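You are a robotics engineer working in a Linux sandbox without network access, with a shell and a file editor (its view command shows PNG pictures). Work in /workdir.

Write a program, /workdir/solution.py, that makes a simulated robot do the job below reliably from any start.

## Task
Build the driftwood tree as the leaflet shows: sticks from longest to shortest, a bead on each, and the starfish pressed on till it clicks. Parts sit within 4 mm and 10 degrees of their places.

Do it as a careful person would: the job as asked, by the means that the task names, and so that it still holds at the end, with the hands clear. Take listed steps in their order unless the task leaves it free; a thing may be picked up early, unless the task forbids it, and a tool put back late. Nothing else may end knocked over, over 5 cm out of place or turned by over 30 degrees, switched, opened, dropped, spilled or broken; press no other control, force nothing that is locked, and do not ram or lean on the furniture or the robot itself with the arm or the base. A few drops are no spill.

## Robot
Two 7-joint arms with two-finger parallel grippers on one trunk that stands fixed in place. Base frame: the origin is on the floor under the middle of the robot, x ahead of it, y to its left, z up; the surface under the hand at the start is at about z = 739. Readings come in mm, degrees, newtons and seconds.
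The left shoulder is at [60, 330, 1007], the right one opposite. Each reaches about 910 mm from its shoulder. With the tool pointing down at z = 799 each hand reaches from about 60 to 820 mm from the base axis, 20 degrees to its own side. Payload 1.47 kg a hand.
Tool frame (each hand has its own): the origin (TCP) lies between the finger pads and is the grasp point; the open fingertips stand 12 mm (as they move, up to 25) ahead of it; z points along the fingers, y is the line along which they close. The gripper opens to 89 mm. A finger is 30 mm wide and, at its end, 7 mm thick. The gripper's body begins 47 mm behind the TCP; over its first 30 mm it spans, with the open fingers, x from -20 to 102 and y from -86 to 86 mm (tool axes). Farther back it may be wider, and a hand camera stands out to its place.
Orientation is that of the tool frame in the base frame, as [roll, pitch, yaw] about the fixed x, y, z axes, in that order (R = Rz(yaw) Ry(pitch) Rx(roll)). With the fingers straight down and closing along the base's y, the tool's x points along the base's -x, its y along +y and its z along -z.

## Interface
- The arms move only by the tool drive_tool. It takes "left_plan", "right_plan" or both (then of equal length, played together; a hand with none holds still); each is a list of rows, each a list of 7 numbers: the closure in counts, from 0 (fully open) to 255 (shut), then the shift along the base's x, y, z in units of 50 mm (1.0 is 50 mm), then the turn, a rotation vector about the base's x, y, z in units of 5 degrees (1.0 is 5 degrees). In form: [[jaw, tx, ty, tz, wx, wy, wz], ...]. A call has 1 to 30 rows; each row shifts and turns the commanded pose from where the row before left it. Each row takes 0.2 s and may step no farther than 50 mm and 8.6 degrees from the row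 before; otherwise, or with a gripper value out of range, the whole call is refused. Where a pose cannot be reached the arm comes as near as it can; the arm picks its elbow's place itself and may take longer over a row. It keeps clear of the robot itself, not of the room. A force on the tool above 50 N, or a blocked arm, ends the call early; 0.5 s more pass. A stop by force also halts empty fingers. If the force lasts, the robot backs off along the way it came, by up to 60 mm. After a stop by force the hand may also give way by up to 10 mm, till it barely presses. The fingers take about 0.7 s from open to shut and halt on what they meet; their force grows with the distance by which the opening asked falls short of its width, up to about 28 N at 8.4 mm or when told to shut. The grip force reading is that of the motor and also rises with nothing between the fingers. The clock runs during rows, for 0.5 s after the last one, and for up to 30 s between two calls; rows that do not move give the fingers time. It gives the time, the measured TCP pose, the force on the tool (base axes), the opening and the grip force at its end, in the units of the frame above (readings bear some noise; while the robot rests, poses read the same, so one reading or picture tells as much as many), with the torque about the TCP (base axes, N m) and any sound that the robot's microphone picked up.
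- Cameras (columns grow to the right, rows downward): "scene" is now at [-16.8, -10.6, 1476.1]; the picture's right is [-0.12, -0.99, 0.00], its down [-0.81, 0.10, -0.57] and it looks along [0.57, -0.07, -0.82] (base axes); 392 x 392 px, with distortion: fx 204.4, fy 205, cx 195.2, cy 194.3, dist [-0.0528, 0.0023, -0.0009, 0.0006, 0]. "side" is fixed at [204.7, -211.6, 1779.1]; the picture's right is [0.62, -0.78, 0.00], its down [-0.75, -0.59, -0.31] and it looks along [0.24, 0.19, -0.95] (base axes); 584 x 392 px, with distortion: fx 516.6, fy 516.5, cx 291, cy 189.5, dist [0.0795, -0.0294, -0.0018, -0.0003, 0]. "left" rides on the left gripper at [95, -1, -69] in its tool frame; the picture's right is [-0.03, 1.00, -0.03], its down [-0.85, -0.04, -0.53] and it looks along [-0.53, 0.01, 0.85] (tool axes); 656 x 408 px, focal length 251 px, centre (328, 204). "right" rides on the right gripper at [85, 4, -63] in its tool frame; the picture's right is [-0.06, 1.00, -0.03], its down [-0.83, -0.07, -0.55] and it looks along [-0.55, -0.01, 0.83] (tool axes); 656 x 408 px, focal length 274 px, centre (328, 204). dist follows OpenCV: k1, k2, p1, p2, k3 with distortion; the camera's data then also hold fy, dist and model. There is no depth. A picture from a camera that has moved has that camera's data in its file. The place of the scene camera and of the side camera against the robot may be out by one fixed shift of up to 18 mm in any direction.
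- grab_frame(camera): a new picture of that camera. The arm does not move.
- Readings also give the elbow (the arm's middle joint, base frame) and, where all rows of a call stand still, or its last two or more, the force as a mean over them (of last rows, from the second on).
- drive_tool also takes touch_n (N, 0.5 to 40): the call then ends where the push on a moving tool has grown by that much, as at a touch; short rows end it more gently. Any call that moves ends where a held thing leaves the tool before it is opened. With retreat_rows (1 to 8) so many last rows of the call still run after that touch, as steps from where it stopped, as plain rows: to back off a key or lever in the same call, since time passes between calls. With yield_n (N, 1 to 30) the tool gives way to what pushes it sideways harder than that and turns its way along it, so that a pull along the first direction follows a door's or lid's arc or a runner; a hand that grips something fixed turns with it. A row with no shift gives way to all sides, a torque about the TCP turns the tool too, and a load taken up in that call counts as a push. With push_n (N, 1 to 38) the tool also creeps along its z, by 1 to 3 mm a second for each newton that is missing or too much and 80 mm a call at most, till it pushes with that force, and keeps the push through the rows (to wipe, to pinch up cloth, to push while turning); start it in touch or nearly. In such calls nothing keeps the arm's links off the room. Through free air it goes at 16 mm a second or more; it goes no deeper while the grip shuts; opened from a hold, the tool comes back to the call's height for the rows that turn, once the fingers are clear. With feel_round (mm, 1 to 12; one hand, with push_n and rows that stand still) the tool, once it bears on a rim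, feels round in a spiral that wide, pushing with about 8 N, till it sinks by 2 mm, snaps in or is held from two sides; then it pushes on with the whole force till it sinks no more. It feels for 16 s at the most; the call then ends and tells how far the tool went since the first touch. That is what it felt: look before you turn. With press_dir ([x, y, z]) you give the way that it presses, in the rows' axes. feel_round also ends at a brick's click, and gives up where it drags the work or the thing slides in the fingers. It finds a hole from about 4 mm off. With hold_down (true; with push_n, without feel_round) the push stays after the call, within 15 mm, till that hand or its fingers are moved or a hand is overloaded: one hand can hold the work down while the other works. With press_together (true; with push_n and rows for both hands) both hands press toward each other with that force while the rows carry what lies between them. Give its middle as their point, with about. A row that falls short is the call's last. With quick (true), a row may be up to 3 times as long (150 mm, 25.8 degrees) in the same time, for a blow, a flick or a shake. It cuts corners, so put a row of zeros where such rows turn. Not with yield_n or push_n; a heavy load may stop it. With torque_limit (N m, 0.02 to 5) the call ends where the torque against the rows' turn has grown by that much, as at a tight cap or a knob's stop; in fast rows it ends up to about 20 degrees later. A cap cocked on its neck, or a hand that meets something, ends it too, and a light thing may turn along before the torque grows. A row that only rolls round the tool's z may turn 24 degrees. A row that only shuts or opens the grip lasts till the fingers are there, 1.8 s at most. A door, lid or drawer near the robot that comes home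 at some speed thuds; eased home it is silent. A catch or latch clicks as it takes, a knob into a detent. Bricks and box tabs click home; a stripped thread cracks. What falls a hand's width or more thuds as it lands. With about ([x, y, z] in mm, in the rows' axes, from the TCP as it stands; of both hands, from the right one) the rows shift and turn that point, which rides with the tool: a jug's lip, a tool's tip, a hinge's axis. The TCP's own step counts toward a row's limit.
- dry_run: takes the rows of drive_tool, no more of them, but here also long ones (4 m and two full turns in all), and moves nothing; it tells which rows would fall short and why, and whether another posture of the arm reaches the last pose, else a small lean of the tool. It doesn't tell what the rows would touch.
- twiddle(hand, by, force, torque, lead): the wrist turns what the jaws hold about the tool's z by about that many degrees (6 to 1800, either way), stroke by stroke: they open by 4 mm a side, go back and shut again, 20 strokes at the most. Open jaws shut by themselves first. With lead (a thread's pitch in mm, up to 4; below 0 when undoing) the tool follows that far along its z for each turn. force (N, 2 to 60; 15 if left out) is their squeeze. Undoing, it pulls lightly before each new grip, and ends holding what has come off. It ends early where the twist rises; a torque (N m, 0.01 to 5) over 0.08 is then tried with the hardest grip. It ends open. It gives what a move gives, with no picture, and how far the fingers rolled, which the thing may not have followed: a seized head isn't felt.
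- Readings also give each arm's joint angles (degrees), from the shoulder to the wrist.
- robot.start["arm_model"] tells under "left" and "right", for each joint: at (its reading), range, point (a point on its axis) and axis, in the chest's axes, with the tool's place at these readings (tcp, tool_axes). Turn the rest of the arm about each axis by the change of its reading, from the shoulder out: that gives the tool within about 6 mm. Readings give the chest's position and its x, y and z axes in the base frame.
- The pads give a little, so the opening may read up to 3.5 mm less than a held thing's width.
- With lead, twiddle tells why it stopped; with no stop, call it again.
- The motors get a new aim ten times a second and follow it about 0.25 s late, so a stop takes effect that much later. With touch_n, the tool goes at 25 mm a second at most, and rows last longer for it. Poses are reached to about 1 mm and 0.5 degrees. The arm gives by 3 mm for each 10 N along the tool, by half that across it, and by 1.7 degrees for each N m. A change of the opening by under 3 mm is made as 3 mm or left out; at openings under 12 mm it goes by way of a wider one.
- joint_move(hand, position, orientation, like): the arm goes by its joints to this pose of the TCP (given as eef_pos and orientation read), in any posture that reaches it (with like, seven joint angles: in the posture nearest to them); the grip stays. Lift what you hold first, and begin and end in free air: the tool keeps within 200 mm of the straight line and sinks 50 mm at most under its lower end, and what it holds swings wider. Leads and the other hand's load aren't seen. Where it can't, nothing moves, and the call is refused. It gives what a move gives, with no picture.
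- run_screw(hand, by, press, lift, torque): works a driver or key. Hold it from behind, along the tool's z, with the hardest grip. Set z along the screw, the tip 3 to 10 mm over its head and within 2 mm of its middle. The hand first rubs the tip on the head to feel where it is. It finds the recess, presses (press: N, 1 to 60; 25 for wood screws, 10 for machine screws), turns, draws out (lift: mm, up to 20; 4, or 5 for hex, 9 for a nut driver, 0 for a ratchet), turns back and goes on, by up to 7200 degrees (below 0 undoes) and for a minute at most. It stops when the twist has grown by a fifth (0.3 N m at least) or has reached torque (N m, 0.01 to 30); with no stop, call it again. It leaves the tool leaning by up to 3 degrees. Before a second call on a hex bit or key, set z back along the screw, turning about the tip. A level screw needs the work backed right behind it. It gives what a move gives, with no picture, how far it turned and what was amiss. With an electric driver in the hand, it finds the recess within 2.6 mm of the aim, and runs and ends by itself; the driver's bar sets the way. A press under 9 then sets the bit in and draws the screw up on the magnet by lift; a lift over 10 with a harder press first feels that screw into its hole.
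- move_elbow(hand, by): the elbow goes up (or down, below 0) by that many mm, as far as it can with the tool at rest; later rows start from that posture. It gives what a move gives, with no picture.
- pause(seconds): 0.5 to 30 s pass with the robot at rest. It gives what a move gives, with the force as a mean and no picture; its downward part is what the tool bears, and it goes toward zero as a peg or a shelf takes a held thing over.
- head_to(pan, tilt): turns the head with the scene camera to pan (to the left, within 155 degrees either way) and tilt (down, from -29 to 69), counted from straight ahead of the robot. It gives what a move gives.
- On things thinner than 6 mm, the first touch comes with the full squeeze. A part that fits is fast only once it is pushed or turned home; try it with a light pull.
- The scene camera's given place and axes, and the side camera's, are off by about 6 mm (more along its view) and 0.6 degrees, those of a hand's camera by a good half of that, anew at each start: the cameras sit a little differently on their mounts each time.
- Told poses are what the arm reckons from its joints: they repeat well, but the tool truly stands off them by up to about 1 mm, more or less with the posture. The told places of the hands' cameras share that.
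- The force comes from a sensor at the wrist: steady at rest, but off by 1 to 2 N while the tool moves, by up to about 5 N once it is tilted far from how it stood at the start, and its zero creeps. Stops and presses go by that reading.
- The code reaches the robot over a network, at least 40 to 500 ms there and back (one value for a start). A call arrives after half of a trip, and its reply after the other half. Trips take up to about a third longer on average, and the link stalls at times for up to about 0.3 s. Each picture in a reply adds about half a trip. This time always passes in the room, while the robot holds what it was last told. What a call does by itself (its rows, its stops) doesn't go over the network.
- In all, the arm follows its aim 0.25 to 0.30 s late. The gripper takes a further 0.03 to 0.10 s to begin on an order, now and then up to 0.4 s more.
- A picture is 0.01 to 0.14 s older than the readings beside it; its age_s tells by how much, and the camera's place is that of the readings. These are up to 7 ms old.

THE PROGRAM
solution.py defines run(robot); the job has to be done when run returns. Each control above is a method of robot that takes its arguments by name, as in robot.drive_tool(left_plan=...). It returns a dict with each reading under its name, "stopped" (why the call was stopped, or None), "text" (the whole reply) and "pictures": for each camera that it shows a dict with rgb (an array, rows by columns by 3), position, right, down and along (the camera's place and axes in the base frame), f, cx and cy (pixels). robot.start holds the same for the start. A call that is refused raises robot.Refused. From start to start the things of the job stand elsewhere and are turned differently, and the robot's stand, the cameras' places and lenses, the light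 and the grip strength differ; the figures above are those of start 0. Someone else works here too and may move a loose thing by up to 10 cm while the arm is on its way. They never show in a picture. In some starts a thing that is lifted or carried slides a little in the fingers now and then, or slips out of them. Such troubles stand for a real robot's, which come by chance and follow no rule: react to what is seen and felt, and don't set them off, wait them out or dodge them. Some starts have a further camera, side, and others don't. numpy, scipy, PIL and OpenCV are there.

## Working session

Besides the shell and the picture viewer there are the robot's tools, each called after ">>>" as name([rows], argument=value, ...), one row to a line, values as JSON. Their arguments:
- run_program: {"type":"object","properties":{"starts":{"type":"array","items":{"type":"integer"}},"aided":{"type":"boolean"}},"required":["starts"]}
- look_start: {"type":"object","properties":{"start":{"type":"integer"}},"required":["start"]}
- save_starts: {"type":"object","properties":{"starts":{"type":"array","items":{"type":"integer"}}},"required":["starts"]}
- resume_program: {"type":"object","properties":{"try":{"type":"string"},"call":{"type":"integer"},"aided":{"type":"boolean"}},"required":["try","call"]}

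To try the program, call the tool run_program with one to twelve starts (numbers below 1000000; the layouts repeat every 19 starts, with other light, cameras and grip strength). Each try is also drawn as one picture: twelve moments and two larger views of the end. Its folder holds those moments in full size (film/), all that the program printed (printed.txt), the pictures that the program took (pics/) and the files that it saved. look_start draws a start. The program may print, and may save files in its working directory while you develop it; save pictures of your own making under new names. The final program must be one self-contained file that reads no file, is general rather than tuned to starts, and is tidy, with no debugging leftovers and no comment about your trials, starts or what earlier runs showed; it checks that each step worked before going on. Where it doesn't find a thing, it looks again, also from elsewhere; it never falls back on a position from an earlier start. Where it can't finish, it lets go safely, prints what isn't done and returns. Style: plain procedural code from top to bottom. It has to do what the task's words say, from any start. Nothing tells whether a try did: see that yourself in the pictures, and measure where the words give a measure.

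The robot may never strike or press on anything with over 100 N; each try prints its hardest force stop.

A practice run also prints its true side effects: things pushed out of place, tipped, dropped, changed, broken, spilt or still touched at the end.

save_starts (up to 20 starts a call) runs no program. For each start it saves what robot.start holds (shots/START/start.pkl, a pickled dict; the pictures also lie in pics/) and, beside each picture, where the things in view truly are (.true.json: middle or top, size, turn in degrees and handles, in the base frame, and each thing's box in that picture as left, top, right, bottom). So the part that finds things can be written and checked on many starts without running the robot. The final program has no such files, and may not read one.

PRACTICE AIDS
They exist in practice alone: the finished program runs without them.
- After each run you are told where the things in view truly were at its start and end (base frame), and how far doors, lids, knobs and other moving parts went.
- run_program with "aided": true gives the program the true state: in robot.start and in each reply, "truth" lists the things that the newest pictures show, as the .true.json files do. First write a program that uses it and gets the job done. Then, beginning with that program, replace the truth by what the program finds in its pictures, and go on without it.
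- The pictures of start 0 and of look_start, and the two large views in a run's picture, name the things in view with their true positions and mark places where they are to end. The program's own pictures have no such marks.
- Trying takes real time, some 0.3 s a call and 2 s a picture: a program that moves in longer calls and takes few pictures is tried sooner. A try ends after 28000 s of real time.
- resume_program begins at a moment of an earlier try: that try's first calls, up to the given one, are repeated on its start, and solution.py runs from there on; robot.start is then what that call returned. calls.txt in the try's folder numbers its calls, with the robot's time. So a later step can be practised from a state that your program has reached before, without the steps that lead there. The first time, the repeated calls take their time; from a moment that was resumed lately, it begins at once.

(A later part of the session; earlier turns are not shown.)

```bash
cd /workdir && cat src/e_plan.py src/f_look.py
```

```text
# ---------------------------------------------------------------- choosing a hand and its way of standing

def seat_height(world, built):
    """How high over the table the tree stands with so many sticks and beads on it."""
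    return world.scale * (STONE_HEIGHT + (built + 1) // 2 * HEIGHT["stick"] + built // 2 * HEIGHT["bead"])


def footprint(xy, yaw, length, width):
    """The map's cells under a bar with round ends."""
    mask = np.zeros(np.array(AREA_SIZE) // CELL, np.uint8)
    half = level(yaw)[:2] * max(length - width, 0) / 2
    ends = [np.int32(np.round((xy + way * half - AREA_ORIGIN) / CELL))[::-1].tolist() for way in (1, -1)]
    return cv2.line(mask, *ends, 1, int(round(width / CELL))) > 0


def part_footprint(world, part, margin=0.0):
    if part.kind == "stick":
        return footprint(part.xy, part.yaw, part.length + 2 * margin, 25 * world.scale + 2 * margin)
    length = part.length if part.kind == "star" else 0
    return footprint(part.xy, part.yaw, length + 2 * margin, WIDTH[part.kind] * world.scale + 2 * margin)


def tree_heights(world, built):
    """The height map of the stone, the rod and the sticks among the first so many parts."""
    stone, scale = world.stone, world.scale
    heights = sum(footprint(stone.xy, stone.yaw, *(size * scale * STONE_SIZE)) * share * seat_height(world, 0)
                  for size, share in ((1.02, 0.7), (0.9, 0.3)))
    for number in range((built + 1) // 2):
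        cells = footprint(stone.xy, stone.yaw + STICK_TURNS[number], STICK_LENGTHS[number] * scale + 8, 32 * scale)
        heights[cells] = seat_height(world, 2 * number + 1)
    heights[footprint(stone.xy, 0, 0, 26)] = ROD_HEIGHT * scale
    return heights


def map_room(world, bare):
    """Maps the table's free top, and the heights of what stands on it besides the kit."""
    bare = bare[::CELL, ::CELL]
    top = convex_hull(bare)
    kit = cv2.dilate(np.uint8(tree_heights(world, world.built) > 0), disc(24 / CELL)) > 0
    for part in world.loose:
        if part.kind != "star":
            kit |= part_footprint(world, part, 6)
    others = cv2.morphologyEx(cv2.erode(top, disc(24 / CELL)) & np.uint8(~bare & ~kit), cv2.MORPH_OPEN, disc(5))
    heights = cv2.morphologyEx(others, cv2.MORPH_CLOSE, disc(24 / CELL)) * CLUTTER_HEIGHT
    if world.block is not None:
        block = footprint(world.block, 0, 0, 100 * world.scale)
        heights[block] = np.minimum(heights[block], BLOCK_HEIGHT * world.scale)
    offsets = lattice(AREA_ORIGIN, AREA_SIZE, 0, CELL) - at(world.leaflet.xy, 0)
    behind, beside = offsets @ level(world.leaflet.yaw), offsets @ level(world.leaflet.yaw + 90)
    sheet = (behind > -2) & (abs(beside) < LEAFLET_SIZE[0] / 2 + 4)
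    heights[sheet] = np.minimum(8 + behind[sheet] * np.tan(np.radians(LEAFLET_SLOPE)), 265)
    world.room, world.table_top = heights, cv2.erode(top, disc(60 / CELL), borderValue=0) > 0


def obstacles(world, built=None, without=()):
    """Height maps of all that is in the way (of the tree only if built is given), widened by each of the margins."""
    heights = world.room if built is None else np.maximum(world.room, tree_heights(world, built))
    for part in world.loose:
        if not any(part is other for other in without):
            height = HEIGHT[part.kind] + (BLOCK_HEIGHT if part.kind == "star" else 0)
            heights = np.maximum(heights, part_footprint(world, part) * height * world.scale)
    return {margin: (cv2.dilate if margin > 0 else cv2.erode)(np.float32(heights), disc(2 * abs(margin) / CELL))
            for margin in (-4, -2, 0, 2, 4, 8, 18, 30)}


def block_points(xs, ys, zs, step):
    axes = [np.linspace(low, high, int((high - low) / step) + 2) for low, high in (xs, ys, zs)]
    return np.array(np.meshgrid(*axes)).reshape(3, -1).T


@lru_cache
def hand_points(opening):
    """Points in the tool frame on the fingers, and on the rest of the hand up to the wrist."""
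    inner = opening / 2
    finger = block_points((-15, 15), (0, 7), (-15, 25), 5)
    finger[:, 1] = inner + finger[:, 1] * np.interp(finger[:, 2], (-15, 25), (2, 1))
    hand = np.vstack([block_points((-15, 15), (-inner - 20, inner + 20), (-30, -15), 12),
                      block_points((-18, 18), (-inner - 40, inner + 40), (-75, -32), 12),
                      block_points((-22, 30), (-55, 55), (-90, -48), 16),
                      block_points((30, 108), (-25, 25), (-90, -50), 16),
                      block_points((-58, 45), (-45, 45), (-126, -80), 12),
                      block_points((-48, 48), (-48, 48), (-200, -126), 16)])
    return np.vstack([finger, finger * [1, -1, 1]]), hand


def arm_points(arm, pose):
    """Points on the underside of wherever the wrist and the forearm may be."""
    axes, wrist = attitude(*pose[3:]), wrist_of(pose)
    back = arm.shoulder - wrist
    span = np.linalg.norm(back)
    bend = np.arccos(np.clip((span ** 2 + FOREARM ** 2 - UPPER_ARM ** 2) / (2 * span * FOREARM), -1, 1))
    climb = np.arcsin(back[2] / span) + 0.7 * bend
    along = level(bearing(back)) * np.cos(climb) + UP * np.sin(climb)
    forearm = wrist + np.outer(np.arange(0, 300, 30), along)
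    sides = bearing(along @ axes) + np.array([-30, 0, 30] if pose[4] < 35 else [-45, 0, 45, 135, 180, 225])
    joint = wrist + WRIST_OFFSET * np.array([level(side) for side in sides]) @ axes.T
    bowl = np.array([level(a) * np.cos(dip) - UP * np.sin(dip) for a in range(0, 360, 60) for dip in (0.3, 1.1)])
    return (np.vstack([forearm, joint])[:, None] + ARM_RADIUS * bowl).reshape(-1, 3)


def lift_needed(world, arm, pose, opening, maps):
    """By how much a hand would have to stay above this pose to be clear of everything, also on its way down.
    There is one height map for the fingers, one for the rest of the hand and one for the arm."""
    axes = attitude(*pose[3:])
    groups = [pose[:3] + (points - CORNER) @ axes.T for points in hand_points(round(opening))] + [arm_points(arm, pose)]
    lift = 0.0
    for points, heights, gap in zip(groups, maps, (2, 4, 6)):
        below = ndimage.map_coordinates(heights, ((points[:, :2] - AREA_ORIGIN) / CELL).T, order=0)
        lift = max(lift, np.max((world.table + below + gap - points[:, 2])[below > 0], initial=0.0))
    return lift


def strain(arm, pose):
    """How awkward a pose is for the arm; infinite where it is plainly out of reach."""
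    wrist = wrist_of(pose)
    span = np.hypot(apart(wrist, arm.shoulder), 170)
    twist = abs(wrap(pose[3] - bearing(wrist - arm.shoulder)))
    if span < 250 or too_far(arm, pose) or twist > 150 or wrist[0] < 110:
        return np.inf
    return ((span - 470) / 170) ** 4 + (twist / 90) ** 2 + (max(0, 260 - wrist[0]) / 100) ** 2


def passing_lean(arm):
    """The least lean at which the rod passes in front of the hand's camera."""
    out, back = arm.eye[0] - CORNER[0], CORNER[2] - arm.eye[2]
    return min(np.degrees(np.arctan2(out, back) + np.arcsin(17.5 / np.hypot(out, back))), 58.5)


def leans_for(world, arm, built):
    """The leans with which the next part can be led down to its seat."""
    if built == 14:
        return [36, 46]
    bare_rod = ROD_HEIGHT * world.scale - seat_height(world, built)
    return [passing_lean(arm), 40] if bare_rod < 115 else [passing_lean(arm)]


def grip_height(world, part):
    """How high over the table the fingertips' corner is when it grips this part."""
    return BLOCK_HEIGHT * world.scale + STAR_GRIP_HEIGHT if part.kind == "star" else GRIP_HEIGHT


def cheapest(options, count=None):
    return sorted(options, key=lambda option: option.cost)[:count]


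def headings_along(part, yaw):
    return range(0, 360, 15) if part.kind == "bead" else (yaw, yaw + 180)


def stances(world, arm, part, place, headings, lean, maps, short=0.0, most_lift=0.0):
    """The ways in which a hand can stand round a part at a place, or that far short of it, best first."""
    found = []
    for heading in headings:
        pose = pose_for(arm, place - short * level(heading), heading, lean)
        cost, fits = strain(arm, pose), []
        if cost == np.inf or too_far(arm, raised(pose, carry_height(world) if most_lift else pose[2] + HOVER)):
            continue
        for slack, margins, penalty in CLEARANCES:
            opening = WIDTH[part.kind] * world.scale + slack
            lift = lift_needed(world, arm, pose, opening, [maps[margin] for margin in margins])
            if lift > most_lift:
                break
            fits.append(Record(cost=cost + penalty + 3 * (lift > 0) + lift / 10, pose=pose, short=short,
                               opening=opening, lift=lift))
        found += cheapest(fits, 1)
    return cheapest(found)


def grips(world, arm, part, lean, maps, short=0.0):
    dip = 2 * CORNER[0] * np.sin(np.radians(min(lean, 0)))  # leaning back, the other corner is the lower one
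    place = at(part.xy, world.table + grip_height(world, part) + dip)
    return stances(world, arm, part, place, headings_along(part, part.yaw), lean, maps, short)


def wanted_yaw(world, built):
    return world.stone.yaw + (STICK_TURNS[built // 2] if built < 14 else 0)


def placings(world, part, built):
    """For each arm and lean, the ways to stand at the seat of the next part."""
    maps = obstacles(world, without=[part])
    seat = at(world.stone.xy, world.table + seat_height(world, built) + GRIP_HEIGHT)
    headings = headings_along(part, wanted_yaw(world, built))
    return [(arm, lean, stances(world, arm, part, seat, headings, lean, maps, most_lift=60))
            for arm in world.arms.values() for lean in leans_for(world, arm, built)]


def ways_to_tree(world, part, ends, maps):
    """The ways to take a part from where it lies to the tree in one grip."""
    return [Record(arm=arm, part=part, grip=grip, end=end, laid=None, cost=grip.cost + end.cost + 0.3 * arm.parked)
            for arm, lean, stands in ends if stands
            for grip in grips(world, arm, part, lean, maps)[:5:2] for end in stands[:2]]


def loose_grips(world, arm, part, maps):
    """The ways to grip a part only to lay it elsewhere: with any lean, and a stick also off its middle."""
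    found = []
    for lean, middle in PAD_MIDDLE.items():
        for share in (0, 0.15, 0.3) if part.kind == "stick" else (0,):
            for grip in grips(world, arm, part, lean, maps, middle + share * part.length)[:2]:
                grip.cost += abs(30 - lean) / 40 + 3 * share
                found.append(grip)
    return cheapest(found)


def ways_aside(world, part, built, away_from=None):
    """The ways to lay a part down elsewhere, so that it can go on a tree of so many parts in one grip."""
    now, then = obstacles(world, world.built, [part]), obstacles(world, built, [part])
    ends = placings(world, part, built)
    starts = [(arm, grip) for arm in world.arms.values() for grip in loose_grips(world, arm, part, now)[:3]]
    spots = np.vstack([part.xy, np.mgrid[300:700:20, -360:400:20].reshape(2, -1).T])
    spots = sorted(spots, key=lambda xy: apart(xy, part.xy) + 1.5 * apart(xy, (470, 0)))
    reach = np.linspace(-0.5, 0.5, 15)[:, None] * (part.length - 20 if part.kind == "stick" else 0)
    free = world.table_top & (then[30] == 0)
    if away_from:
        free &= ~part_footprint(world, away_from, ELBOW_ROOM)
    ways = []
    for xy in spots:
        for yaw in range(0, 180, 15 if part.kind == "stick" else 180):
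            if not ndimage.map_coordinates(free, ((xy + reach * level(yaw)[:2] - AREA_ORIGIN) / CELL).T, order=0).all():
                continue
            laid = Record(**{**vars(part), "xy": xy, "yaw": yaw})
            for onward in cheapest(ways_to_tree(world, laid, ends, then), 1):
                ways += cheapest([Record(arm=arm, part=part, grip=grip, end=end, laid=laid,
                                         cost=DETOUR_COST + grip.cost + end.cost + onward.cost + apart(xy, part.xy) / 300)
                                  for arm, grip in starts
                                  for end in grips(world, arm, laid, grip.pose[4], now, grip.short)[:1]], 2)
        if len(ways) > 30 or not starts:
            break
    return ways


def lift_along(world, way, poses, margins):
    """By how much a path would have to be raised for the hand, with the way's part in it, to clear everything."""
    maps = obstacles(world, world.built, [way.part])
    lifts = []
    for pose in np.vstack([np.linspace(start, goal, 20) for start, goal in zip(poses, poses[1:])]):
        load = footprint((pose[:3] + way.grip.short * level(pose[3]))[:2], pose[3], way.part.length, WIDTH["stick"])
        lifts += [world.table + maps[margins[0]][load].max() - pose[2],
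                  lift_needed(world, way.arm, pose, way.grip.opening, [maps[margin] for margin in margins])]
    return max(lifts)


def passage_height(world, way):
    """How high the corner has to go to carry the part over to its new place."""
    if not way.laid:
        return carry_height(world)
    return min(way.grip.pose[2] + lift_along(world, way, [way.grip.pose, way.end.pose], (30, 30, 30)) + 25, carry_height(world))


def rod_tip(world):
    return at(world.stone.xy, world.table + ROD_HEIGHT * world.scale)


def aiming_poses(world, heading, lean):
    """Poses to both sides of the rod's tip, from which the camera sees it past the held part."""
    return [np.r_[rod_tip(world) + 28 * UP - 25 * level(heading) + side * level(heading + 90), heading, lean]
            for side in (38, -38)]


def approach(world, ways):
    """Brings a hand over its part for the best of these ways that the arm can follow, and gives that way.
    Ways like one that has failed count as worse."""
    def cost(way):
        return way.cost + sum(2 for bad in world.failed + dead_ends for mine, its in ((way.grip, bad.grip), (way.end, bad.end))
                              if bad.arm is way.arm and abs(mine.pose - its.pose).max() < 12)

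    dead_ends = []
    for _ in range(min(len(ways), 12)):
        way = min((way for way in ways if not any(way is bad for bad in dead_ends)), key=cost)
        arm, grip, end, high = way.arm, way.grip.pose, way.end.pose, passage_height(world, way)
        hover = raised(grip, grip[2] + HOVER)
        descent = way_up(arm, hover, swing_height(world))[::-1] + [hover]
        carrying = [over(arm, end, high)] if way.laid else aiming_poses(world, *end[3:])
        if lift_along(world, way, descent, (0, 0, 4)) <= 0:
            make_room_for(world, arm)
            if swing_to(world, arm, descent[0]) and can_reach(arm, [hover, grip, over(arm, grip, high), *carrying, end]):
                return way
        dead_ends.append(way)
    return None


# ---------------------------------------------------------------- looking round

def look(arm):
    return make_view(arm, arm.robot.grab_frame(camera=arm.name)["pictures"][arm.name])


def look_wide(arm):
    if arm.jaw:
        set_jaw(arm, FULL_OPENING)
        rest(arm, 1)
    return look(arm)


def look_from(world, xy, headings=range(0, 360, 30), lean=32):
    """A view with a hand's camera over this place, taken by whichever arm gets there more easily."""
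    options = []
    for arm in world.arms.values():
        for heading in headings:
            corner = at(xy - (attitude(heading, lean) @ (arm.eye - CORNER))[:2], swing_height(world))
            pose = over(arm, pose_for(arm, corner, heading, lean), corner[2])
            options.append((strain(arm, pose) + arm.parked + apart(pose, corner) / 10, arm, pose))
    for _, arm, pose in sorted(options, key=lambda option: option[0])[:8]:
        make_room_for(world, arm)
        if swing_to(world, arm, pose):
            return look_wide(arm)
    raise Trouble("no camera gets to where it has to look")


def sweep(world, aside):
    """Views of the whole work area from both hands; aside shifts the places they are taken from."""
    views = []
    for arm in world.arms.values():
        rise(arm, swing_height(world))
    for arm in sorted(world.arms.values(), key=lambda arm: arm.parked):
        make_room_for(world, arm)
        own = []
        for x, y, heading, lean in SURVEY_POSES:
            pose = np.array([x + aside, SIDE[arm.name] * (y + aside), swing_height(world), SIDE[arm.name] * heading, lean])
            if swing_to(world, arm, pose):
                own.append(look_wide(arm))
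        if own:
            learn_table_colour(arm, own, world.table)
        views += own
    return views


def update_parts(world, views):
    """Brings the list of loose parts up to date with what these views show."""
    seen = [group[0] for group in group_sightings(views, world.table, 10)]
    for part in seen:
        part.xy = part.hole
        part.number = abs(STICK_LENGTHS * world.scale - part.length).argmin() if part.kind == "stick" else None
    star = spot_star(views, world)
    if star:
        star.number = 0
        seen.append(star)
        world.block = star.xy

    def outdated(old):
        middle = at(old.xy, world.table + grip_height(world, old) + 7) + 7 * np.array([level(a) for a in range(0, 360, 45)])
        return (any(new.colour == old.colour and (apart(new.xy, old.xy) < 15 if old.kind == "bead" else new.number == old.number)
                    for new in seen) or any(is_table(sample(view, middle)).mean() > 0.6 for view in views))

    world.loose = seen + [old for old in world.loose if not outdated(old)]


def first_survey(world, aside):
    """Finds the table, the kit and the leaflet, and reads the leaflet."""
    views = sweep(world, aside)
    calibrate(world, views)
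    lengths = [group[0].length for group in group_sightings(views, world.table, 10) if group[0].kind == "stick"]
    stones = [stone for stone in (spot_stone(view, world.table) for view in views) if stone]
    if len(lengths) < 4 or not stones:
        raise Trouble("the stone or the sticks are not in sight")
    world.scale = min(np.arange(0.88, 1.22, 0.002),
                      key=lambda scale: np.abs(np.subtract.outer(lengths, STICK_LENGTHS * scale)).min(1).sum())
    views.append(look_from(world, min(stones, key=lambda stone: stone.slant).xy))
    world.stone = spot_stone(views[-1], world.table)
    if not world.stone:
        raise Trouble("the stone is not in sight from above")
    world.stone.yaw = stone_direction(views[-1], world.stone, world.table)
    world.loose = []
    update_parts(world, views)
    bare = bare_table(views, world.table)
    world.leaflet = spot_leaflet(bare, world.stone)
    map_room(world, bare)
    front = world.leaflet.xy - (120 + aside) * level(world.leaflet.yaw)[:2]
    colours = read_bead_colours(look_from(world, front, world.leaflet.yaw + np.array([-15, 0, 15]), 58), world)
    if len(world.loose) != 15:
        raise Trouble(f"{len(world.loose)} parts are in sight instead of 15")
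    if sorted(colours or []) != sorted(part.colour for part in world.loose if part.kind == "bead"):
        raise Trouble("the beads on the leaflet are not those on the table")
    world.colours = colours


def look_again(world, setbacks):
    """After a first setback a look from over its place, after further ones over the whole table."""
    if setbacks == 1 and world.failed:
        update_parts(world, [look_from(world, world.failed[-1].part.xy)])
        return
    views = sweep(world, 35 * (setbacks % 3 - 1))
    update_parts(world, views)
    map_room(world, bare_table(views, world.table))
```

```bash
cd /workdir && cat src/g_act.py src/h_run.py
```

```text
# ---------------------------------------------------------------- handling parts

def check_from_above(world, arm, part):
    """Measures a part once more from just over it; gives the direction that a stick's front half shows."""
    view = look(arm)
    direction = None
    if part.kind == "star":
        star = fit_star([view], at(part.xy, world.table + (BLOCK_HEIGHT + STAR_CENTRE) * world.scale), [part.yaw], world.scale)
        xy, there = star.xy, star.match > 0.6 and abs(wrap(star.yaw - part.yaw, 180)) < 10
    else:
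        top = world.table + HEIGHT[part.kind] * world.scale
        xy, depth = dark_spot(view, part.xy, top, 7)
        rim = sample(view, at(xy, top) + 7 * np.array([level(a) for a in range(0, 360, 30)]))
        there = depth > 0.1 and np.median(tints(rim)[part.colour.replace("wood", "white")]) > 1
        if part.kind == "stick":
            direction = front_direction(view, at(xy, top - 8), arm.heading, part.length)
    if not there or apart(xy, part.xy) > 6 or direction is not None and abs(wrap(direction - part.yaw, 180)) > 12:
        raise Trouble(f"the {part.kind} is no longer where it was")
    part.xy = xy
    return direction


def pick_up(world, way):
    """Grips a part and notes how it is turned in the fingers."""
    arm, part, grip = way.arm, way.part, way.grip
    set_jaw(arm, WIDTH[part.kind] * world.scale + 20)
    come_down(arm, raised(grip.pose, grip.pose[2] + HOVER))
    direction = check_from_above(world, arm, part)
    corner = at(part.xy, grip.pose[2]) - grip.short * level(grip.pose[3])
    set_jaw(arm, grip.opening)
    settle_at(arm, at(corner, arm.corner[2] - 15))
    if go_to_height(arm, corner[2] + 10, touch=5):
        raise Trouble(f"something is in the way to the {part.kind}")
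    if part.kind == "star":
        go_to_height(arm, corner[2], 2, touch=4)
    elif not go_to_height(arm, corner[2] - 12, 1.5, touch=3) or arm.corner[2] > corner[2] + (6 if way.laid else 3):
        raise Trouble("the table is not felt where it was seen")
    elif arm.corner[2] < corner[2] + 2:
        shift(arm, UP * (GRIP_HEIGHT + 0.3))
    set_jaw(arm, 0)
    rest(arm)
    if abs(arm.opening - WIDTH[part.kind] * world.scale) > (8 if way.laid else 5):
        raise Trouble(f"the fingers did not close on the {part.kind}")
    world.held = Record(kind=part.kind, turn=wrap(part.yaw - arm.heading, 180), home=pose_of(arm),
                        opening=grip.opening, on_rod=False)
    if direction is not None and not way.laid:
        gripped = front_direction(look(arm), arm.corner + 7 * UP, arm.heading, part.length)
        if gripped is None:
            raise Trouble("the stick does not lie along the fingers")
        world.held.turn += wrap(gripped - direction)


def put_down(world, arm, pose, opening, via):
    """Carries the held part at the height via to a pose on the table, and lets go of it."""
    rise(arm, via)
    come_down(arm, raised(pose, min(pose[2] + 40, via)))
    if not go_to_height(arm, pose[2] + 9, touch=5):
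        go_to_height(arm, pose[2] - 9, 1.5, touch=3)
    let_go(world, arm, opening)


def let_go(world, arm, opening):
    set_jaw(arm, opening)
    world.held = None
    rest(arm)
    shift(arm, 20 * UP, 10)
    rise(arm, swing_height(world))


def aim_at_rod(world, arm, heading, lean):
    """Looks at the rod's tip from both sides; gives the place of the corner that sets the held part's hole on it."""
    held, views = world.held, []
    for pose in aiming_poses(world, heading, lean):
        move_to(arm, pose)
        views.append(look(arm))
    tip, clearness = spot_rod_tip(views, rod_tip(world), 8, world.scale)
    if clearness < 0.25:
        raise Trouble("the rod's tip is not where it was")
    world.stone.xy = tip[:2]
    if held.kind == "star":
        centres = [view.corner + UP * (STAR_CENTRE * world.scale - STAR_GRIP_HEIGHT) for view in views]
        fits = [fit_star([view], centre, [heading], world.scale) for view, centre in zip(views, centres)]
        offset = np.mean([fit.xy - view.corner[:2] for fit, view in zip(fits, views)], 0)
        held.turn = np.mean([fit.yaw for fit in fits]) - arm.heading
        return tip - level(heading) * (offset @ level(heading)[:2]) + UP * STAR_GRIP_HEIGHT
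    (ahead, left), clearness = spot_hole_in_hand(views, held.kind, world.scale)
    if clearness < 0.35:
        raise Trouble(f"the {held.kind} has shifted in the fingers")
    return tip - ahead * level(heading) - left * level(heading + 90) + UP * GRIP_HEIGHT


def start_on_rod(arm, aim):
    """Lowers the hole over the rod's tip, trying places round the aim if it bears on the rim; tells whether it went on."""
    for miss in [np.zeros(3)] + [2 * level(arm.heading + turn) for turn in (0, 180, 90, 270)]:
        settle_at(arm, aim + miss + 8 * UP)
        if not go_to_height(arm, aim[2] - 9, 1.5, touch=9):
            return True
        go_to_height(arm, aim[2] + 8, 10)
    return False


def lead_down(world, arm, seat, lift):
    """Leads a threaded part down the rod till it bears on the tree, or to lift above that."""
    seat += world.seat_error
    for _ in range(6):
        stopped = arm.corner[2] > seat + 9 and go_to_height(arm, seat + max(lift, 7), touch=6)
        if not stopped and lift:
            return
        if not stopped and not go_to_height(arm, seat - 13, 2, touch=6):
            raise Trouble("the part found no seat")
        if arm.corner[2] < seat + 5:
            world.seat_error += (arm.corner[2] - seat) / 2
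            return
        rest(arm)
        shift(arm, UP + np.clip(at(arm.force, 0) * 0.3, -1.2, 1.2))
    raise Trouble("the part sticks on the rod")


def press_home(arm):
    """Presses straight down, a little harder each time, and eases off again; tells whether it clicked."""
    rest(arm)
    unloaded, place = arm.force, arm.corner
    if not go_to_height(arm, place[2] - 22, 1.5, touch=6):
        raise Trouble("the starfish found no seat")
    seat, clicked = arm.corner[2], False
    for _ in range(24):
        clicked = "snap" in arm.heard or "click" in arm.heard
        if clicked or (arm.force - unloaded)[2] > 40 or arm.corner[2] < seat - 6:
            break
        shift(arm, at(0.7 * (place - arm.corner), -2.5))
    for _ in range(16):
        push = (arm.force - unloaded)[2]
        if push < 1.5:
            break
        shift(arm, at(0.7 * (place - arm.corner), np.clip(0.35 * push, 1.2, 5)))
        clicked = clicked or "snap" in arm.heard
    return clicked


def press_from_above(world):
    """Presses on the top of a starfish that sits on the rod, with the shut fingers."""
    top = rod_tip(world) + UP * (HEIGHT["star"] - SOCKET_DEPTH) * world.scale
    poses = [(arm, pose_for(arm, top + 40 * UP + CORNER[0] * attitude(heading, lean)[:, 0], heading, lean))
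             for arm in world.arms.values() for heading in range(0, 360, 45) for lean in (0, 15)]
    for arm, pose in sorted(poses, key=lambda option: strain(*option) + option[1][4] / 3)[:10]:
        make_room_for(world, arm)
        if swing_to(world, arm, raised(pose, pose[2] + 40)) and can_reach(arm, [raised(pose, top[2] - 30)]):
            set_jaw(arm, 0.3)
            go_to_height(arm, pose[2] - 25)
            world.clicked = press_home(arm)
            go_to_height(arm, pose[2] + 40)
            break
    if not world.clicked:
        raise Trouble("the starfish did not click")


def add_to_tree(world, way):
    """Takes a part from the table to its seat on the tree."""
    arm, (heading, lean) = way.arm, way.end.pose[3:]
    pick_up(world, way)
    held = world.held
    if held.kind == "bead":
        held.turn = 0
    shift(arm, 25 * UP, 10)
    rise(arm, carry_height(world))
    for _ in range(2):
        aim = aim_at_rod(world, arm, heading - held.turn, lean)
        move_to(arm, np.r_[aim + 14 * UP, heading - held.turn, lean])
        held.on_rod = start_on_rod(arm, aim)
        if held.on_rod:
            break
    else:
        raise Trouble("the hole does not go over the rod")
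    world.loose = [part for part in world.loose if part is not way.part]
    world.built += 1
    if held.kind == "star":
        world.clicked = press_home(arm)
    else:
        lead_down(world, arm, way.end.pose[2], way.end.lift)
    let_go(world, arm, way.end.opening)


def lay_aside(world, way):
    pick_up(world, way)
    put_down(world, way.arm, way.end.pose, way.end.opening, passage_height(world, way))
    way.part.xy, way.part.yaw = way.laid.xy, way.laid.yaw
    update_parts(world, [look_from(world, way.laid.xy)])


def make_safe(world):
    """After trouble: a part still held goes back where it came from, and the hands rise clear."""
    for arm in world.arms.values():
        if arm.jaw == 255:
            held, world.held = world.held, None
            if held and arm.opening > 5 and not held.on_rod and arm.corner[2] > held.home[2] + 5:
                put_down(world, arm, held.home, held.opening, carry_height(world))
            else:
                let_go(world, arm, max(arm.opening, 20) + 8)
        rise(arm, carry_height(world))


# ---------------------------------------------------------------- the job

def parts_for(world, built):
    """The loose parts that would do as the next one on a tree of so many."""
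    if built == 14:
        return [part for part in world.loose if part.kind == "star"]
    if built % 2:
        return [part for part in world.loose if part.colour == world.colours[built // 2]]
    return [part for part in world.loose if part.kind == "stick" and part.number == built // 2]


def last_turn(world, part):
    """How many parts the tree will have, at the most, when this one is due."""
    return max((built for built in range(15) if any(part is other for other in parts_for(world, built))), default=0)


def is_shut_in(world, part):
    """Whether the branches will keep the hands from a part by the time of its turn."""
    turn = last_turn(world, part)
    if part.kind == "star" or turn <= world.built or apart(part.xy, world.stone.xy) > 220:
        return False
    maps = obstacles(world, turn, [other for other in world.loose if other.kind != "star"])
    covered = (tree_heights(world, turn)[part_footprint(world, part, 4)] > seat_height(world, 0) + 1).any()
    return covered or all(grip.cost > 7 for arm in world.arms.values() for grip in loose_grips(world, arm, part, maps))


def choose_way(world):
    """Decides what to move next and brings a hand over it: a part that the next stick would shut in,
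    else the part that is due, to the tree or to a better place, else a part that lies in its way."""
    if world.built in (0, 2, 4):
        for part in world.loose:
            way = is_shut_in(world, part) and approach(world, ways_aside(world, part, last_turn(world, part)))
            if way:
                return way
    parts = parts_for(world, world.built)
    if not parts:
        raise Trouble("the next part is not in sight")
    ways = [way for part in parts for way in
            ways_to_tree(world, part, placings(world, part, world.built), obstacles(world, world.built, [part]))]
    way = (approach(world, [way for way in ways if way.cost < DETOUR_COST + 3])
           or approach(world, ways + ways_aside(world, parts[0], world.built)))
    for other in sorted(world.loose, key=lambda other: apart(other.xy, parts[0].xy))[1:]:
        if not way and other.kind != "star" and (part_footprint(world, other) & part_footprint(world, parts[0], 0.8 * ELBOW_ROOM)).any():
            way = approach(world, ways_aside(world, other, last_turn(world, other), away_from=parts[0]))
    if not way:
        raise Trouble(f"no hand can get at the next {parts[0].kind}")
    return way


def build(world):
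    """Surveys the table and builds the tree, taking stock anew after each setback."""
    setbacks, detours = 0, 0
    while not world.clicked and setbacks < 8 and detours < 12:
        way = None
        try:
            if setbacks:
                make_safe(world)
            if not world.colours:
                first_survey(world, 35 * ((setbacks + 1) % 3 - 1))
                setbacks = 0
            elif setbacks:
                look_again(world, setbacks)
            if world.built == PART_COUNT:
                press_from_above(world)
                break
            way = choose_way(world)
            if way.laid:
                lay_aside(world, way)
            else:
                add_to_tree(world, way)
            setbacks, detours, world.failed = 0, detours + 1 if way.laid else 0, []
        except Trouble as trouble:
            print(f"Setback: {trouble}.")
            setbacks += 1
            world.failed += [way] if way else []


def run(robot):
    world = Record(arms={name: make_arm(robot, name) for name in HANDS}, table=739.0, scale=1.16,
                   colours=None, built=0, loose=[], block=None, held=None, failed=[], seat_error=0.0, clicked=False)
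    build(world)
    try:
        make_safe(world)
        for arm in world.arms.values():
            park(world, arm)
    except Trouble as trouble:
        print(f"The hands may not be clear: {trouble}.")
    if world.clicked:
        print("The tree is built.")
    else:
        print(f"Not done: {7 - (world.built + 1) // 2} sticks, {7 - world.built // 2} beads and the starfish are not on the tree.")
```

```bash
cd /workdir; cat src/z_dev.py dev/wraps.py; cat dev/lg.sh dev/lr.sh; cat dev/off.py; cat dev/ed.py
```

```text
# ======== DEV TAIL ========
import pickle, time, traceback, builtins
_LOG=open('log.txt','w');_S={'t':0,'n':0,'truth':{}};_VIEWS=[]
def _f(x):
    if isinstance(x,np.ndarray): return str(np.round(x.astype(float),1).tolist()) if x.size<9 else 'arr'
    if isinstance(x,(float,np.floating)): return str(round(float(x),2))
    if isinstance(x,(list,tuple)): return '('+' '.join(_f(y) for y in x[:16])+')'
    if isinstance(x,Record):
        if hasattr(x,'shoulder'): return x.name
        if hasattr(x,'lens'): return 'view%d'%getattr(x,'n',-1)
        if hasattr(x,'arms'): return ''
        return '{'+' '.join(k+'='+_f(v) for k,v in vars(x).items() if k not in('view','pixel','slant','hole','breadth','home','laid','width','length'))+'}'
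    return str(x)
def log(*a): builtins.print('%d %.0f'%(_S['n'],_S['t']),*[_f(x) for x in a],file=_LOG,flush=True)
def print(*a): log('PRINT',*a);builtins.print(*a)
class _Robot:
    def __init__(s,r): s.r=r;s.start=r.start;s.Refused=r.Refused
    def __getattr__(s,name):
        def call(**k):
            try:r=getattr(s.r,name)(**k)
            except s.Refused as e: log('  REFUSED',name,k.get('position'),k.get('like'),str(e)[:200]);raise
            _S['n']+=1;_S['t']=r.get('time_s',_S['t'])
            extra={a:b for a,b in r.items() if not a.startswith(('left_','right_','chest','head ','truth','pict','text','time','stopped')) and 'joints allow' not in a}
            if name=='dry_run':
                if any('short' in a for a in r): log('  DRY',str(extra)[:230])
            elif name=='grab_frame': _S['truth']=r.get('truth')
            else:
                h=k.get('hand') or ('left' if 'left_plan' in k else 'right')
                R=Rotation.from_euler('xyz',r[h+'_orientation'],degrees=True).as_matrix()
                log('    mv',h[0],np.array(r[h+'_eef_pos'])+R@CORNER,round(bearing(R[:,0])),'F',r[h+'_contact_force'],'w',r[h+'_gripper_width'],[int(a) for a in r[h+'_joint angles']],'el',int(r[h+'_elbow'][2]),(r['stopped'] or '')[:70],extra or '')
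            return r
        return call
def _wrap(name,pre=False):
    f=globals()[name]
    def g(*a,**k):
        if pre: log('>'+name,*a)
        t=time.process_time();r=f(*a,**k);t=time.process_time()-t
        if not pre: log(' ',name,'->',r if not(isinstance(r,list) and len(r)>7) else len(r),'cpu %.1f'%t if t>1 else '')
        return r
    globals()[name]=g
for _n in _POST: _wrap(_n)
for _n in _PRE: _wrap(_n,True)
_look=look
def look(arm):
    v=_look(arm);v.n=_S['n'];w=_S.get('w')
    _VIEWS.append(dict(n=v.n,hand=arm.name,tcp=arm.tcp,axes=arm.axes,opening=arm.opening,heading=arm.heading,mount=arm.mount,colour=arm.table_colour,truth=_S['truth'],
        by=traceback.extract_stack()[-2].name,table=w.table,scale=w.scale,built=w.built,stone=getattr(w,'stone',None) and w.stone.xy.copy(),held=w.held and w.held.kind))
    pickle.dump(_VIEWS,open('views.pkl','wb'))
    if _S['truth']: log('   truth',[(t['name'][:9],t['centre'],t['yaw'],t['tilt']) for t in _S['truth'] if apart(t['centre'],arm.corner)<20 or 'base' in t['name']])
    return v
_fs=first_survey
def first_survey(w,a):
    _S['w']=w
    try:_fs(w,a)
    finally:
        log('SURVEY',w.table,w.scale,getattr(w,'stone',0),getattr(w,'leaflet',0),getattr(w,'colours',0),[(a.mount,a.eye,passing_lean(a)) for a in w.arms.values()])
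        for p in w.loose: log('   ',p)
        strip=lambda r:Record(**{k:v for k,v in vars(r).items() if k not in('robot','view')})
        pickle.dump(Record(**{**vars(w),'arms':{k:strip(a) for k,a in w.arms.items()},'loose':[strip(p) for p in w.loose]}),open('world.pkl','wb'))
_run=run
def run(robot):
    t=time.time()
    try:
        _run(_Robot(robot))
        if robot.start.get('truth'):
            T=robot.grab_frame(camera='scene')['truth'];b=[x for x in T if 'base' in x['name']][0];w=_S['w']
            T=sorted([x for x in T if apart(x['centre'],b['centre'])<8 and x is not b],key=lambda x:x['centre'][2]);o=[]
            for k,x in enumerate(T):
                o.append(x['name'][0]+('%d/%+d'%(x['size'][0]/w.scale,wrap(x['yaw']-b['yaw']-(STICK_TURNS[k//2] if 'stick' in x['name'] else 0),180)) if 'bead' not in x['name'] else '')+(' T%d'%x['tilt'] if x['tilt']>2 else '')+(' off%.0f'%apart(x['centre'],b['centre']) if apart(x['centre'],b['centre'])>2.5 else ''))
            log('JUDGE',len(T),*o,'top',T and T[-1]['centre'][2]-b['foot_top_z'][1])
    except Exception: log(traceback.format_exc());raise
    finally: log('END real',time.time()-t,'cpu',time.process_time())
_POST='check_from_above front_direction spot_rod_tip spot_hole_in_hand aim_at_rod press_home start_on_rod'.split()
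_PRE='add_to_tree lay_aside make_safe look_again lead_down'.split()
#!/bin/bash
# brief log
grep -v -e "  mv " -e truth -e front_dir -e aim_at -e ">lead" -e "on_rod -> True" -e '^[0-9]* [0-9]*     {' -e check_from -e ways_aside -e make_safe -e DRY -e REFUSED runs/$1/log.txt | sed -E 's/ number=None//; s/ lift=0.0//g; s/ short=0.0//g; s/kind=//; s/colour=//; s/spot_//; s/another posture.*//; s/([0-9][0-9])\.[0-9]+/\1/g; s/,//g; s/(pose|arm|part|grip|end|xy)=//g; s/opening=/o/g; s/cost=/c/g; s/short=/sh/g; s/  +/ /g' | awk '/rod_tip/{printf "%s",$0;next} /hole_in/{print $5,$6,$7;next} {print}' | cut -c1-${2:-200}
#!/bin/bash
# lr.sh DIR from to
awk -v a=$2 -v b=$3 '$1>=a && $1<=b' runs/$1/log.txt | sed -E 's/ \([-0-9]+ [-0-9]+ [-0-9]+ [-0-9]+ [-0-9 ]+\) el [0-9]+//; s/stopped in row ([0-9]+) \([a-z]+ hand\): the force on the tool changed.*much?/TOUCH\1/; s/stopped in row ([0-9]+) \([a-z]+ hand\): the force on the tool changed by as mu?/TOUCH\1/; s/  +/ /g; s/,//g' | cut -c1-${4:-200}
import sys;sys.path.insert(0,'/workdir/dev')
from util import *
def load(*names):
    g={}
    exec(compile(''.join(open(f).read() for f in sorted(glob.glob('/workdir/src/[a-y]_*.py'))),'src','exec'),g);return g
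G=load();globals().update({k:v for k,v in G.items() if not k.startswith('__')})
def views(i,run='010'):
    d=start(i);arms={};mnt={}
    for h in HANDS:
        arms[h]=Record(name=h,mount=np.zeros(6),opening=88.8,table_colour=np.zeros(4,'f4'))
        p=d['pictures'][h];R=Rotation.from_euler('xyz',d[h+'_orientation'],degrees=True).as_matrix()
        mnt[h]=(R.T@(np.array(p['position'])-d[h+'_eef_pos']),R.T@np.array([p['right'],p['down'],p['along']]).T)
    V=[]
    for f in sorted(glob.glob(f'/workdir/runs/{run}_start{i}/pics/*_[lr]*.png'))[2:]:
        p=pic(f);h=f.split('_')[-1][:-4];a=arms[h]
        a.axes=np.array([p['right'],p['down'],p['along']]).T@mnt[h][1].T;a.tcp=p['position']-a.axes@mnt[h][0]
        a.corner=a.tcp+a.axes@CORNER;a.heading=bearing(a.axes[:,0])
        v=make_view(a,p);v.rgb=p['rgb'];V.append(v)
    for h in HANDS: learn_table_colour(arms[h],[v for v in V if v.arm is arms[h]],739)
    return arms,V
def pview(f,arms):
    r,q=pickle.load(open(f,'rb'));h,p=list(r['pictures'].items())[0];a=arms[h]
    a.tcp=np.array(q[h+'_eef_pos']);a.axes=Rotation.from_euler('xyz',q[h+'_orientation'],degrees=True).as_matrix();a.opening=q[h+'_gripper_width']
    a.corner=a.tcp+a.axes@CORNER;a.heading=bearing(a.axes[:,0])
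    v=make_view(a,p);v.rgb=p['rgb'];v.corner=a.tcp+a.axes@CORNER;v.truth=r.get('truth');return v
def rgbat(v,P,gain=1.):
    return np.clip(cv2.remap(v.rgb[:,:,::-1].copy(),project(v,P).astype('f4'),None,cv2.INTER_LINEAR)*gain,0,255).astype('u1')
def runviews(d,pick=lambda m:True):
    M=pickle.load(open(f'/workdir/runs/{d}/views.pkl','rb'));F=sorted(glob.glob(f'/workdir/runs/{d}/pics/*_[lr]*.png'),key=lambda f:int(f.split('/')[-1].split('_')[0]))[-len(M):];V=[]
    for m,f in zip(M,F):
        if not pick(m):continue
        a=Record(name=m['hand'],mount=m['mount'],opening=m['opening'],table_colour=m['colour'],tcp=m['tcp'],axes=m['axes'],heading=m['heading'],corner=m['tcp']+m['axes']@CORNER)
        p=pic(f);v=make_view(a,p);v.rgb=p['rgb'];v.m=Record(**m);V.append(v)
    return V
def edit(p,*pairs):
    s=open('/workdir/src/'+p).read()
    for a,b in zip(pairs[::2],pairs[1::2]):
        if isinstance(a,tuple):
            i=s.index(a[0]);j=s.index(a[1],i) if a[1] else len(s);s=s[:i]+b+s[j:]
        else:
            assert s.count(a)==1,(p,a,s.count(a));s=s.replace(a,b)
    open('/workdir/src/'+p,'w').write(s)
```

View /workdir/start0/pics/000_side.png

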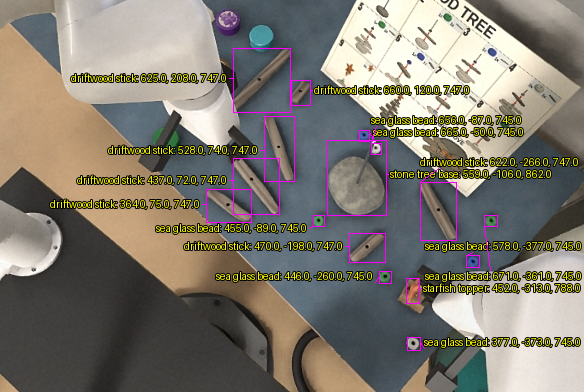

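```bash
cd /workdir && dev/lg.sh 017_start2 220 | head -50
```

```text
24 45 SURVEY 741 1.02 {[541 75] yaw=-89} {[692 52] yaw=4.57} (green blue white green blue white green) (([-0.5 2.4 -4.1 -0.1 -0.0 -0.1] [94 -5.3 -65] 57) ([0.0 -3.5 -1.4 -0.1 -0.3 -0.5] [90 -1.1 -64] 56))
27 52 >add_to_tree {left {[331 223] yaw=85 stick wood number=0} {c1.88 [331 223 742 -94 57] o40} {c0.87 [541 75 780 -87 57] o40} c3.05}
41 73 rod_tip -> ([540 75 990] 0.81) ([1.0 0.2] 0.73)
51 98 >add_to_tree {left {[389 -266] yaw=53 bead green} {c0.0 [389 -266 742 -60 57] o37} {c0.14 [540 75 797 -30 57] o37} c0.15}
64 119 rod_tip -> ([540 76 989] 0.81) ([0.6 0.2] 0.73)
75 146 >lay_aside {left {[497 245] yaw=-87 stick wood number=1} {c1.06 [497 248 742 -87 30] sh2.5 o40} {c0.35 [379 42 742 -75 30] sh2.5 o40} c8.65}
94 179 >add_to_tree {left {[379 39] yaw=-76 stick wood number=1} {c0.97 [379 39 742 -76 57] o40} {c0.46 [540 76 809 -67 57] o40} c1.43}
108 199 rod_tip -> ([541 75 990] 0.8) ([1.2 0.0] 0.71)
119 227 >add_to_tree {right {[435 80] yaw=85 bead blue} {c0.09 [435 80 742 45 56] o37} {c0.01 [541 75 825 45 56] o37} c0.4}
132 248 rod_tip -> ([540 76 989] 0.81) ([0.0 -0.4] 0.79)
143 275 >add_to_tree {right {[663 -138] yaw=-86 stick wood number=2} {c3.63 [663 -138 742 93 56] o38} {c0.27 [540 76 837 72 56] o40} c3.9}
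157 297 rod_tip -> ([537 74 999] 0.56) ([0.8 0.0] 0.7)
178 326 PRINT Setback: the part sticks on the rod.
181 330 >look_again 1
186 338 >add_to_tree {right {[314 93] yaw=-66 bead white} {c0.46 [314 93 742 90 56] o37} {c0.01 [537 74 854 45 56] o37} c0.47}
199 358 rod_tip -> ([539 74 985] 0.78) ([-1.8 1.2] 0.5)
204 372 PRINT Setback: the part found no seat.
207 377 >look_again 2
229 413 >add_to_tree {right {[594 -144] yaw=87 stick wood number=3} {c1.09 [594 -144 742 87 56] o40} {c1.08 [539 74 865 103 56] o40} c2.47}
243 436 rod_tip -> ([540 75 990] 0.76) ([0.6 0.2] 0.78)
249 452 PRINT Setback: the part found no seat.
252 457 >look_again 3
272 487 >add_to_tree {left {[443 -12] yaw=67 bead green} {c0.05 [443 -12 742 -45 40] o37} {c0.01 [540 75 882 -30 40] o37} c0.06}
286 510 rod_tip -> ([541 76 990] 0.78) ([0.6 -0.2] 0.72)
292 524 PRINT Setback: the part found no seat.
295 529 >look_again 4
316 563 >add_to_tree {left {[629 267] yaw=-72 stick wood number=4} {c2.42 [629 267 742 -72 40] o38} {c1.24 [541 76 894 -106 40] o40} c3.96}
331 586 rod_tip -> ([540 75 989] 0.72) ([3.2 0.4] 0.73)
336 600 PRINT Setback: the part found no seat.
339 605 >look_again 5
360 639 >add_to_tree {left {[372 -77] yaw=-68 bead blue} {c0.06 [372 -77 742 -60 40] o37} {c0.01 [540 75 910 -30 40] o37} c0.37}
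374 661 rod_tip -> ([541 75 990] 0.39) ([0.2 0.2] 0.74)
380 674 PRINT Setback: the part found no seat.
383 679 >look_again 6
404 713 >add_to_tree {left {[457 193] yaw=-63 stick wood number=5} {c0.66 [457 193 742 -63 40] o40} {c0.52 [541 75 922 -76 40] o40} c1.48}
418 735 rod_tip -> ([541 75 989] 0.76) ([0.0 0.6] 0.73)
423 748 PRINT Setback: the part found no seat.
426 753 >look_again 7
447 787 >add_to_tree {left {[404 -150] yaw=-61 bead white} {c0.01 [404 -150 742 -60 40] o37} {c0.01 [541 75 939 -30 40] o37} c0.32}
461 811 rod_tip -> ([541 76 990] 0.63) ([-0.4 0.4] 0.51)
466 824 PRINT Setback: the part found no seat.
470 830 PRINT Not done: 1 sticks 1 beads and the starfish are not on the tree.
470 830 JUDGE 11 d199/-2 s d175/+0 s s d127/+31 s d104/-34 s d80/+32 s top -66
470 830 END real 752 cpu 35
```

```bash
cd /workdir && dev/lg.sh 017_start11 220 | tail -36
```

```text
350 618 rod_tip -> ([620 84 1014] 0.61) ([-0.6 -0.4] 0.71)
360 636 >add_to_tree {right {[503 111] yaw=-84 bead blue} {c0.0 [503 111 746 45 57] o39} {c0.01 [620 84 929 30 57] o39} c0.01}
373 655 rod_tip -> ([620 84 1014] 0.82) ([0.2 0.4] 0.69)
384 678 >add_to_tree {left {[464 20] yaw=88 stick wood number=5} {c0.64 [464 20 746 -91 40] o42} {c0.22 [620 84 941 -55 40] o42} c1.15}
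398 698 rod_tip -> ([620 83 1013] 0.65) ([0.0 0.6] 0.65)
408 715 >add_to_tree {left {[498 -188] yaw=-86 bead white} {c0.01 [498 -188 746 -45 57] o39} {c0.02 [620 83 959 -30 57] o39} c0.02}
421 734 rod_tip -> ([621 83 1011] 0.69) ([1.8 -0.8] 0.52)
432 751 >add_to_tree {left {[528 -75] yaw=7.81 stick wood number=6} {c0.53 [528 -75 746 7.8 40] o42} {c0.35 [621 83 972 -64 40] o42} c0.89}
447 772 rod_tip -> ([616 86 1012] 0.56) ([-0.2 0.6] 0.66)
461 795 >add_to_tree {left {[399 -4.2] yaw=67 bead green} {c0.2 [399 -4.2 746 -45 40] o39} {c0.01 [616 86 990 -30 40] o39} c0.21}
474 814 rod_tip -> ([620 84 1013] 0.69) ([-0.2 0.2] 0.68)
482 826 PRINT Setback: no hand can get at the next star.
482 826 >look_again 1
503 856 >lay_aside {right {star orange [594 -189] yaw=63 match=0.83 number=0} {c0.46 [592 -191 765 64 30] sh2.5 o32} {c0.19 [517 -60 765 0.0 30] sh2.5 o32} c7.2}
523 891 >add_to_tree {left {star orange [519 -59] yaw=-0.59 match=0.85 number=0} {c0.33 [519 -59 765 -0.6 36] o32} {c0.42 [620 84 1003 -68 36] o32} c1.05}
535 909 rod_tip -> ([620 83 1013] 0.81) 556 934 start_on_rod -> False 
560 937 rod_tip -> ([620 83 1013] 0.83) 581 963 start_on_rod -> False 
581 963 PRINT Setback: the hole does not go over the rod.
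588 978 >look_again 1
593 984 >add_to_tree {left {star orange [523 -59] yaw=-0.59 match=0.85 number=0} {c0.33 [523 -59 765 -0.6 36] o32} {c0.42 [620 83 1003 -68 36] o32} c0.75}
595 986 PRINT Setback: the star is no longer where it was.
596 988 >look_again 2
615 1013 PRINT Setback: the next part is not in sight.
615 1013 >look_again 3
632 1038 PRINT Setback: the next part is not in sight.
632 1038 >look_again 4
649 1063 PRINT Setback: the next part is not in sight.
649 1063 >look_again 5
666 1088 PRINT Setback: the next part is not in sight.
666 1088 >look_again 6
683 1113 PRINT Setback: the next part is not in sight.
683 1113 >look_again 7
700 1137 PRINT Setback: the next part is not in sight.
701 1143 PRINT Not done: 0 sticks 0 beads and the starfish are not on the tree.
701 1143 JUDGE 13 d199/-2 s d174/+2 s d151/-1 s d127/+1 s d104/-6 d80/+30 s d57/-23 s top -24
701 1143 END real 1568 cpu 47
```

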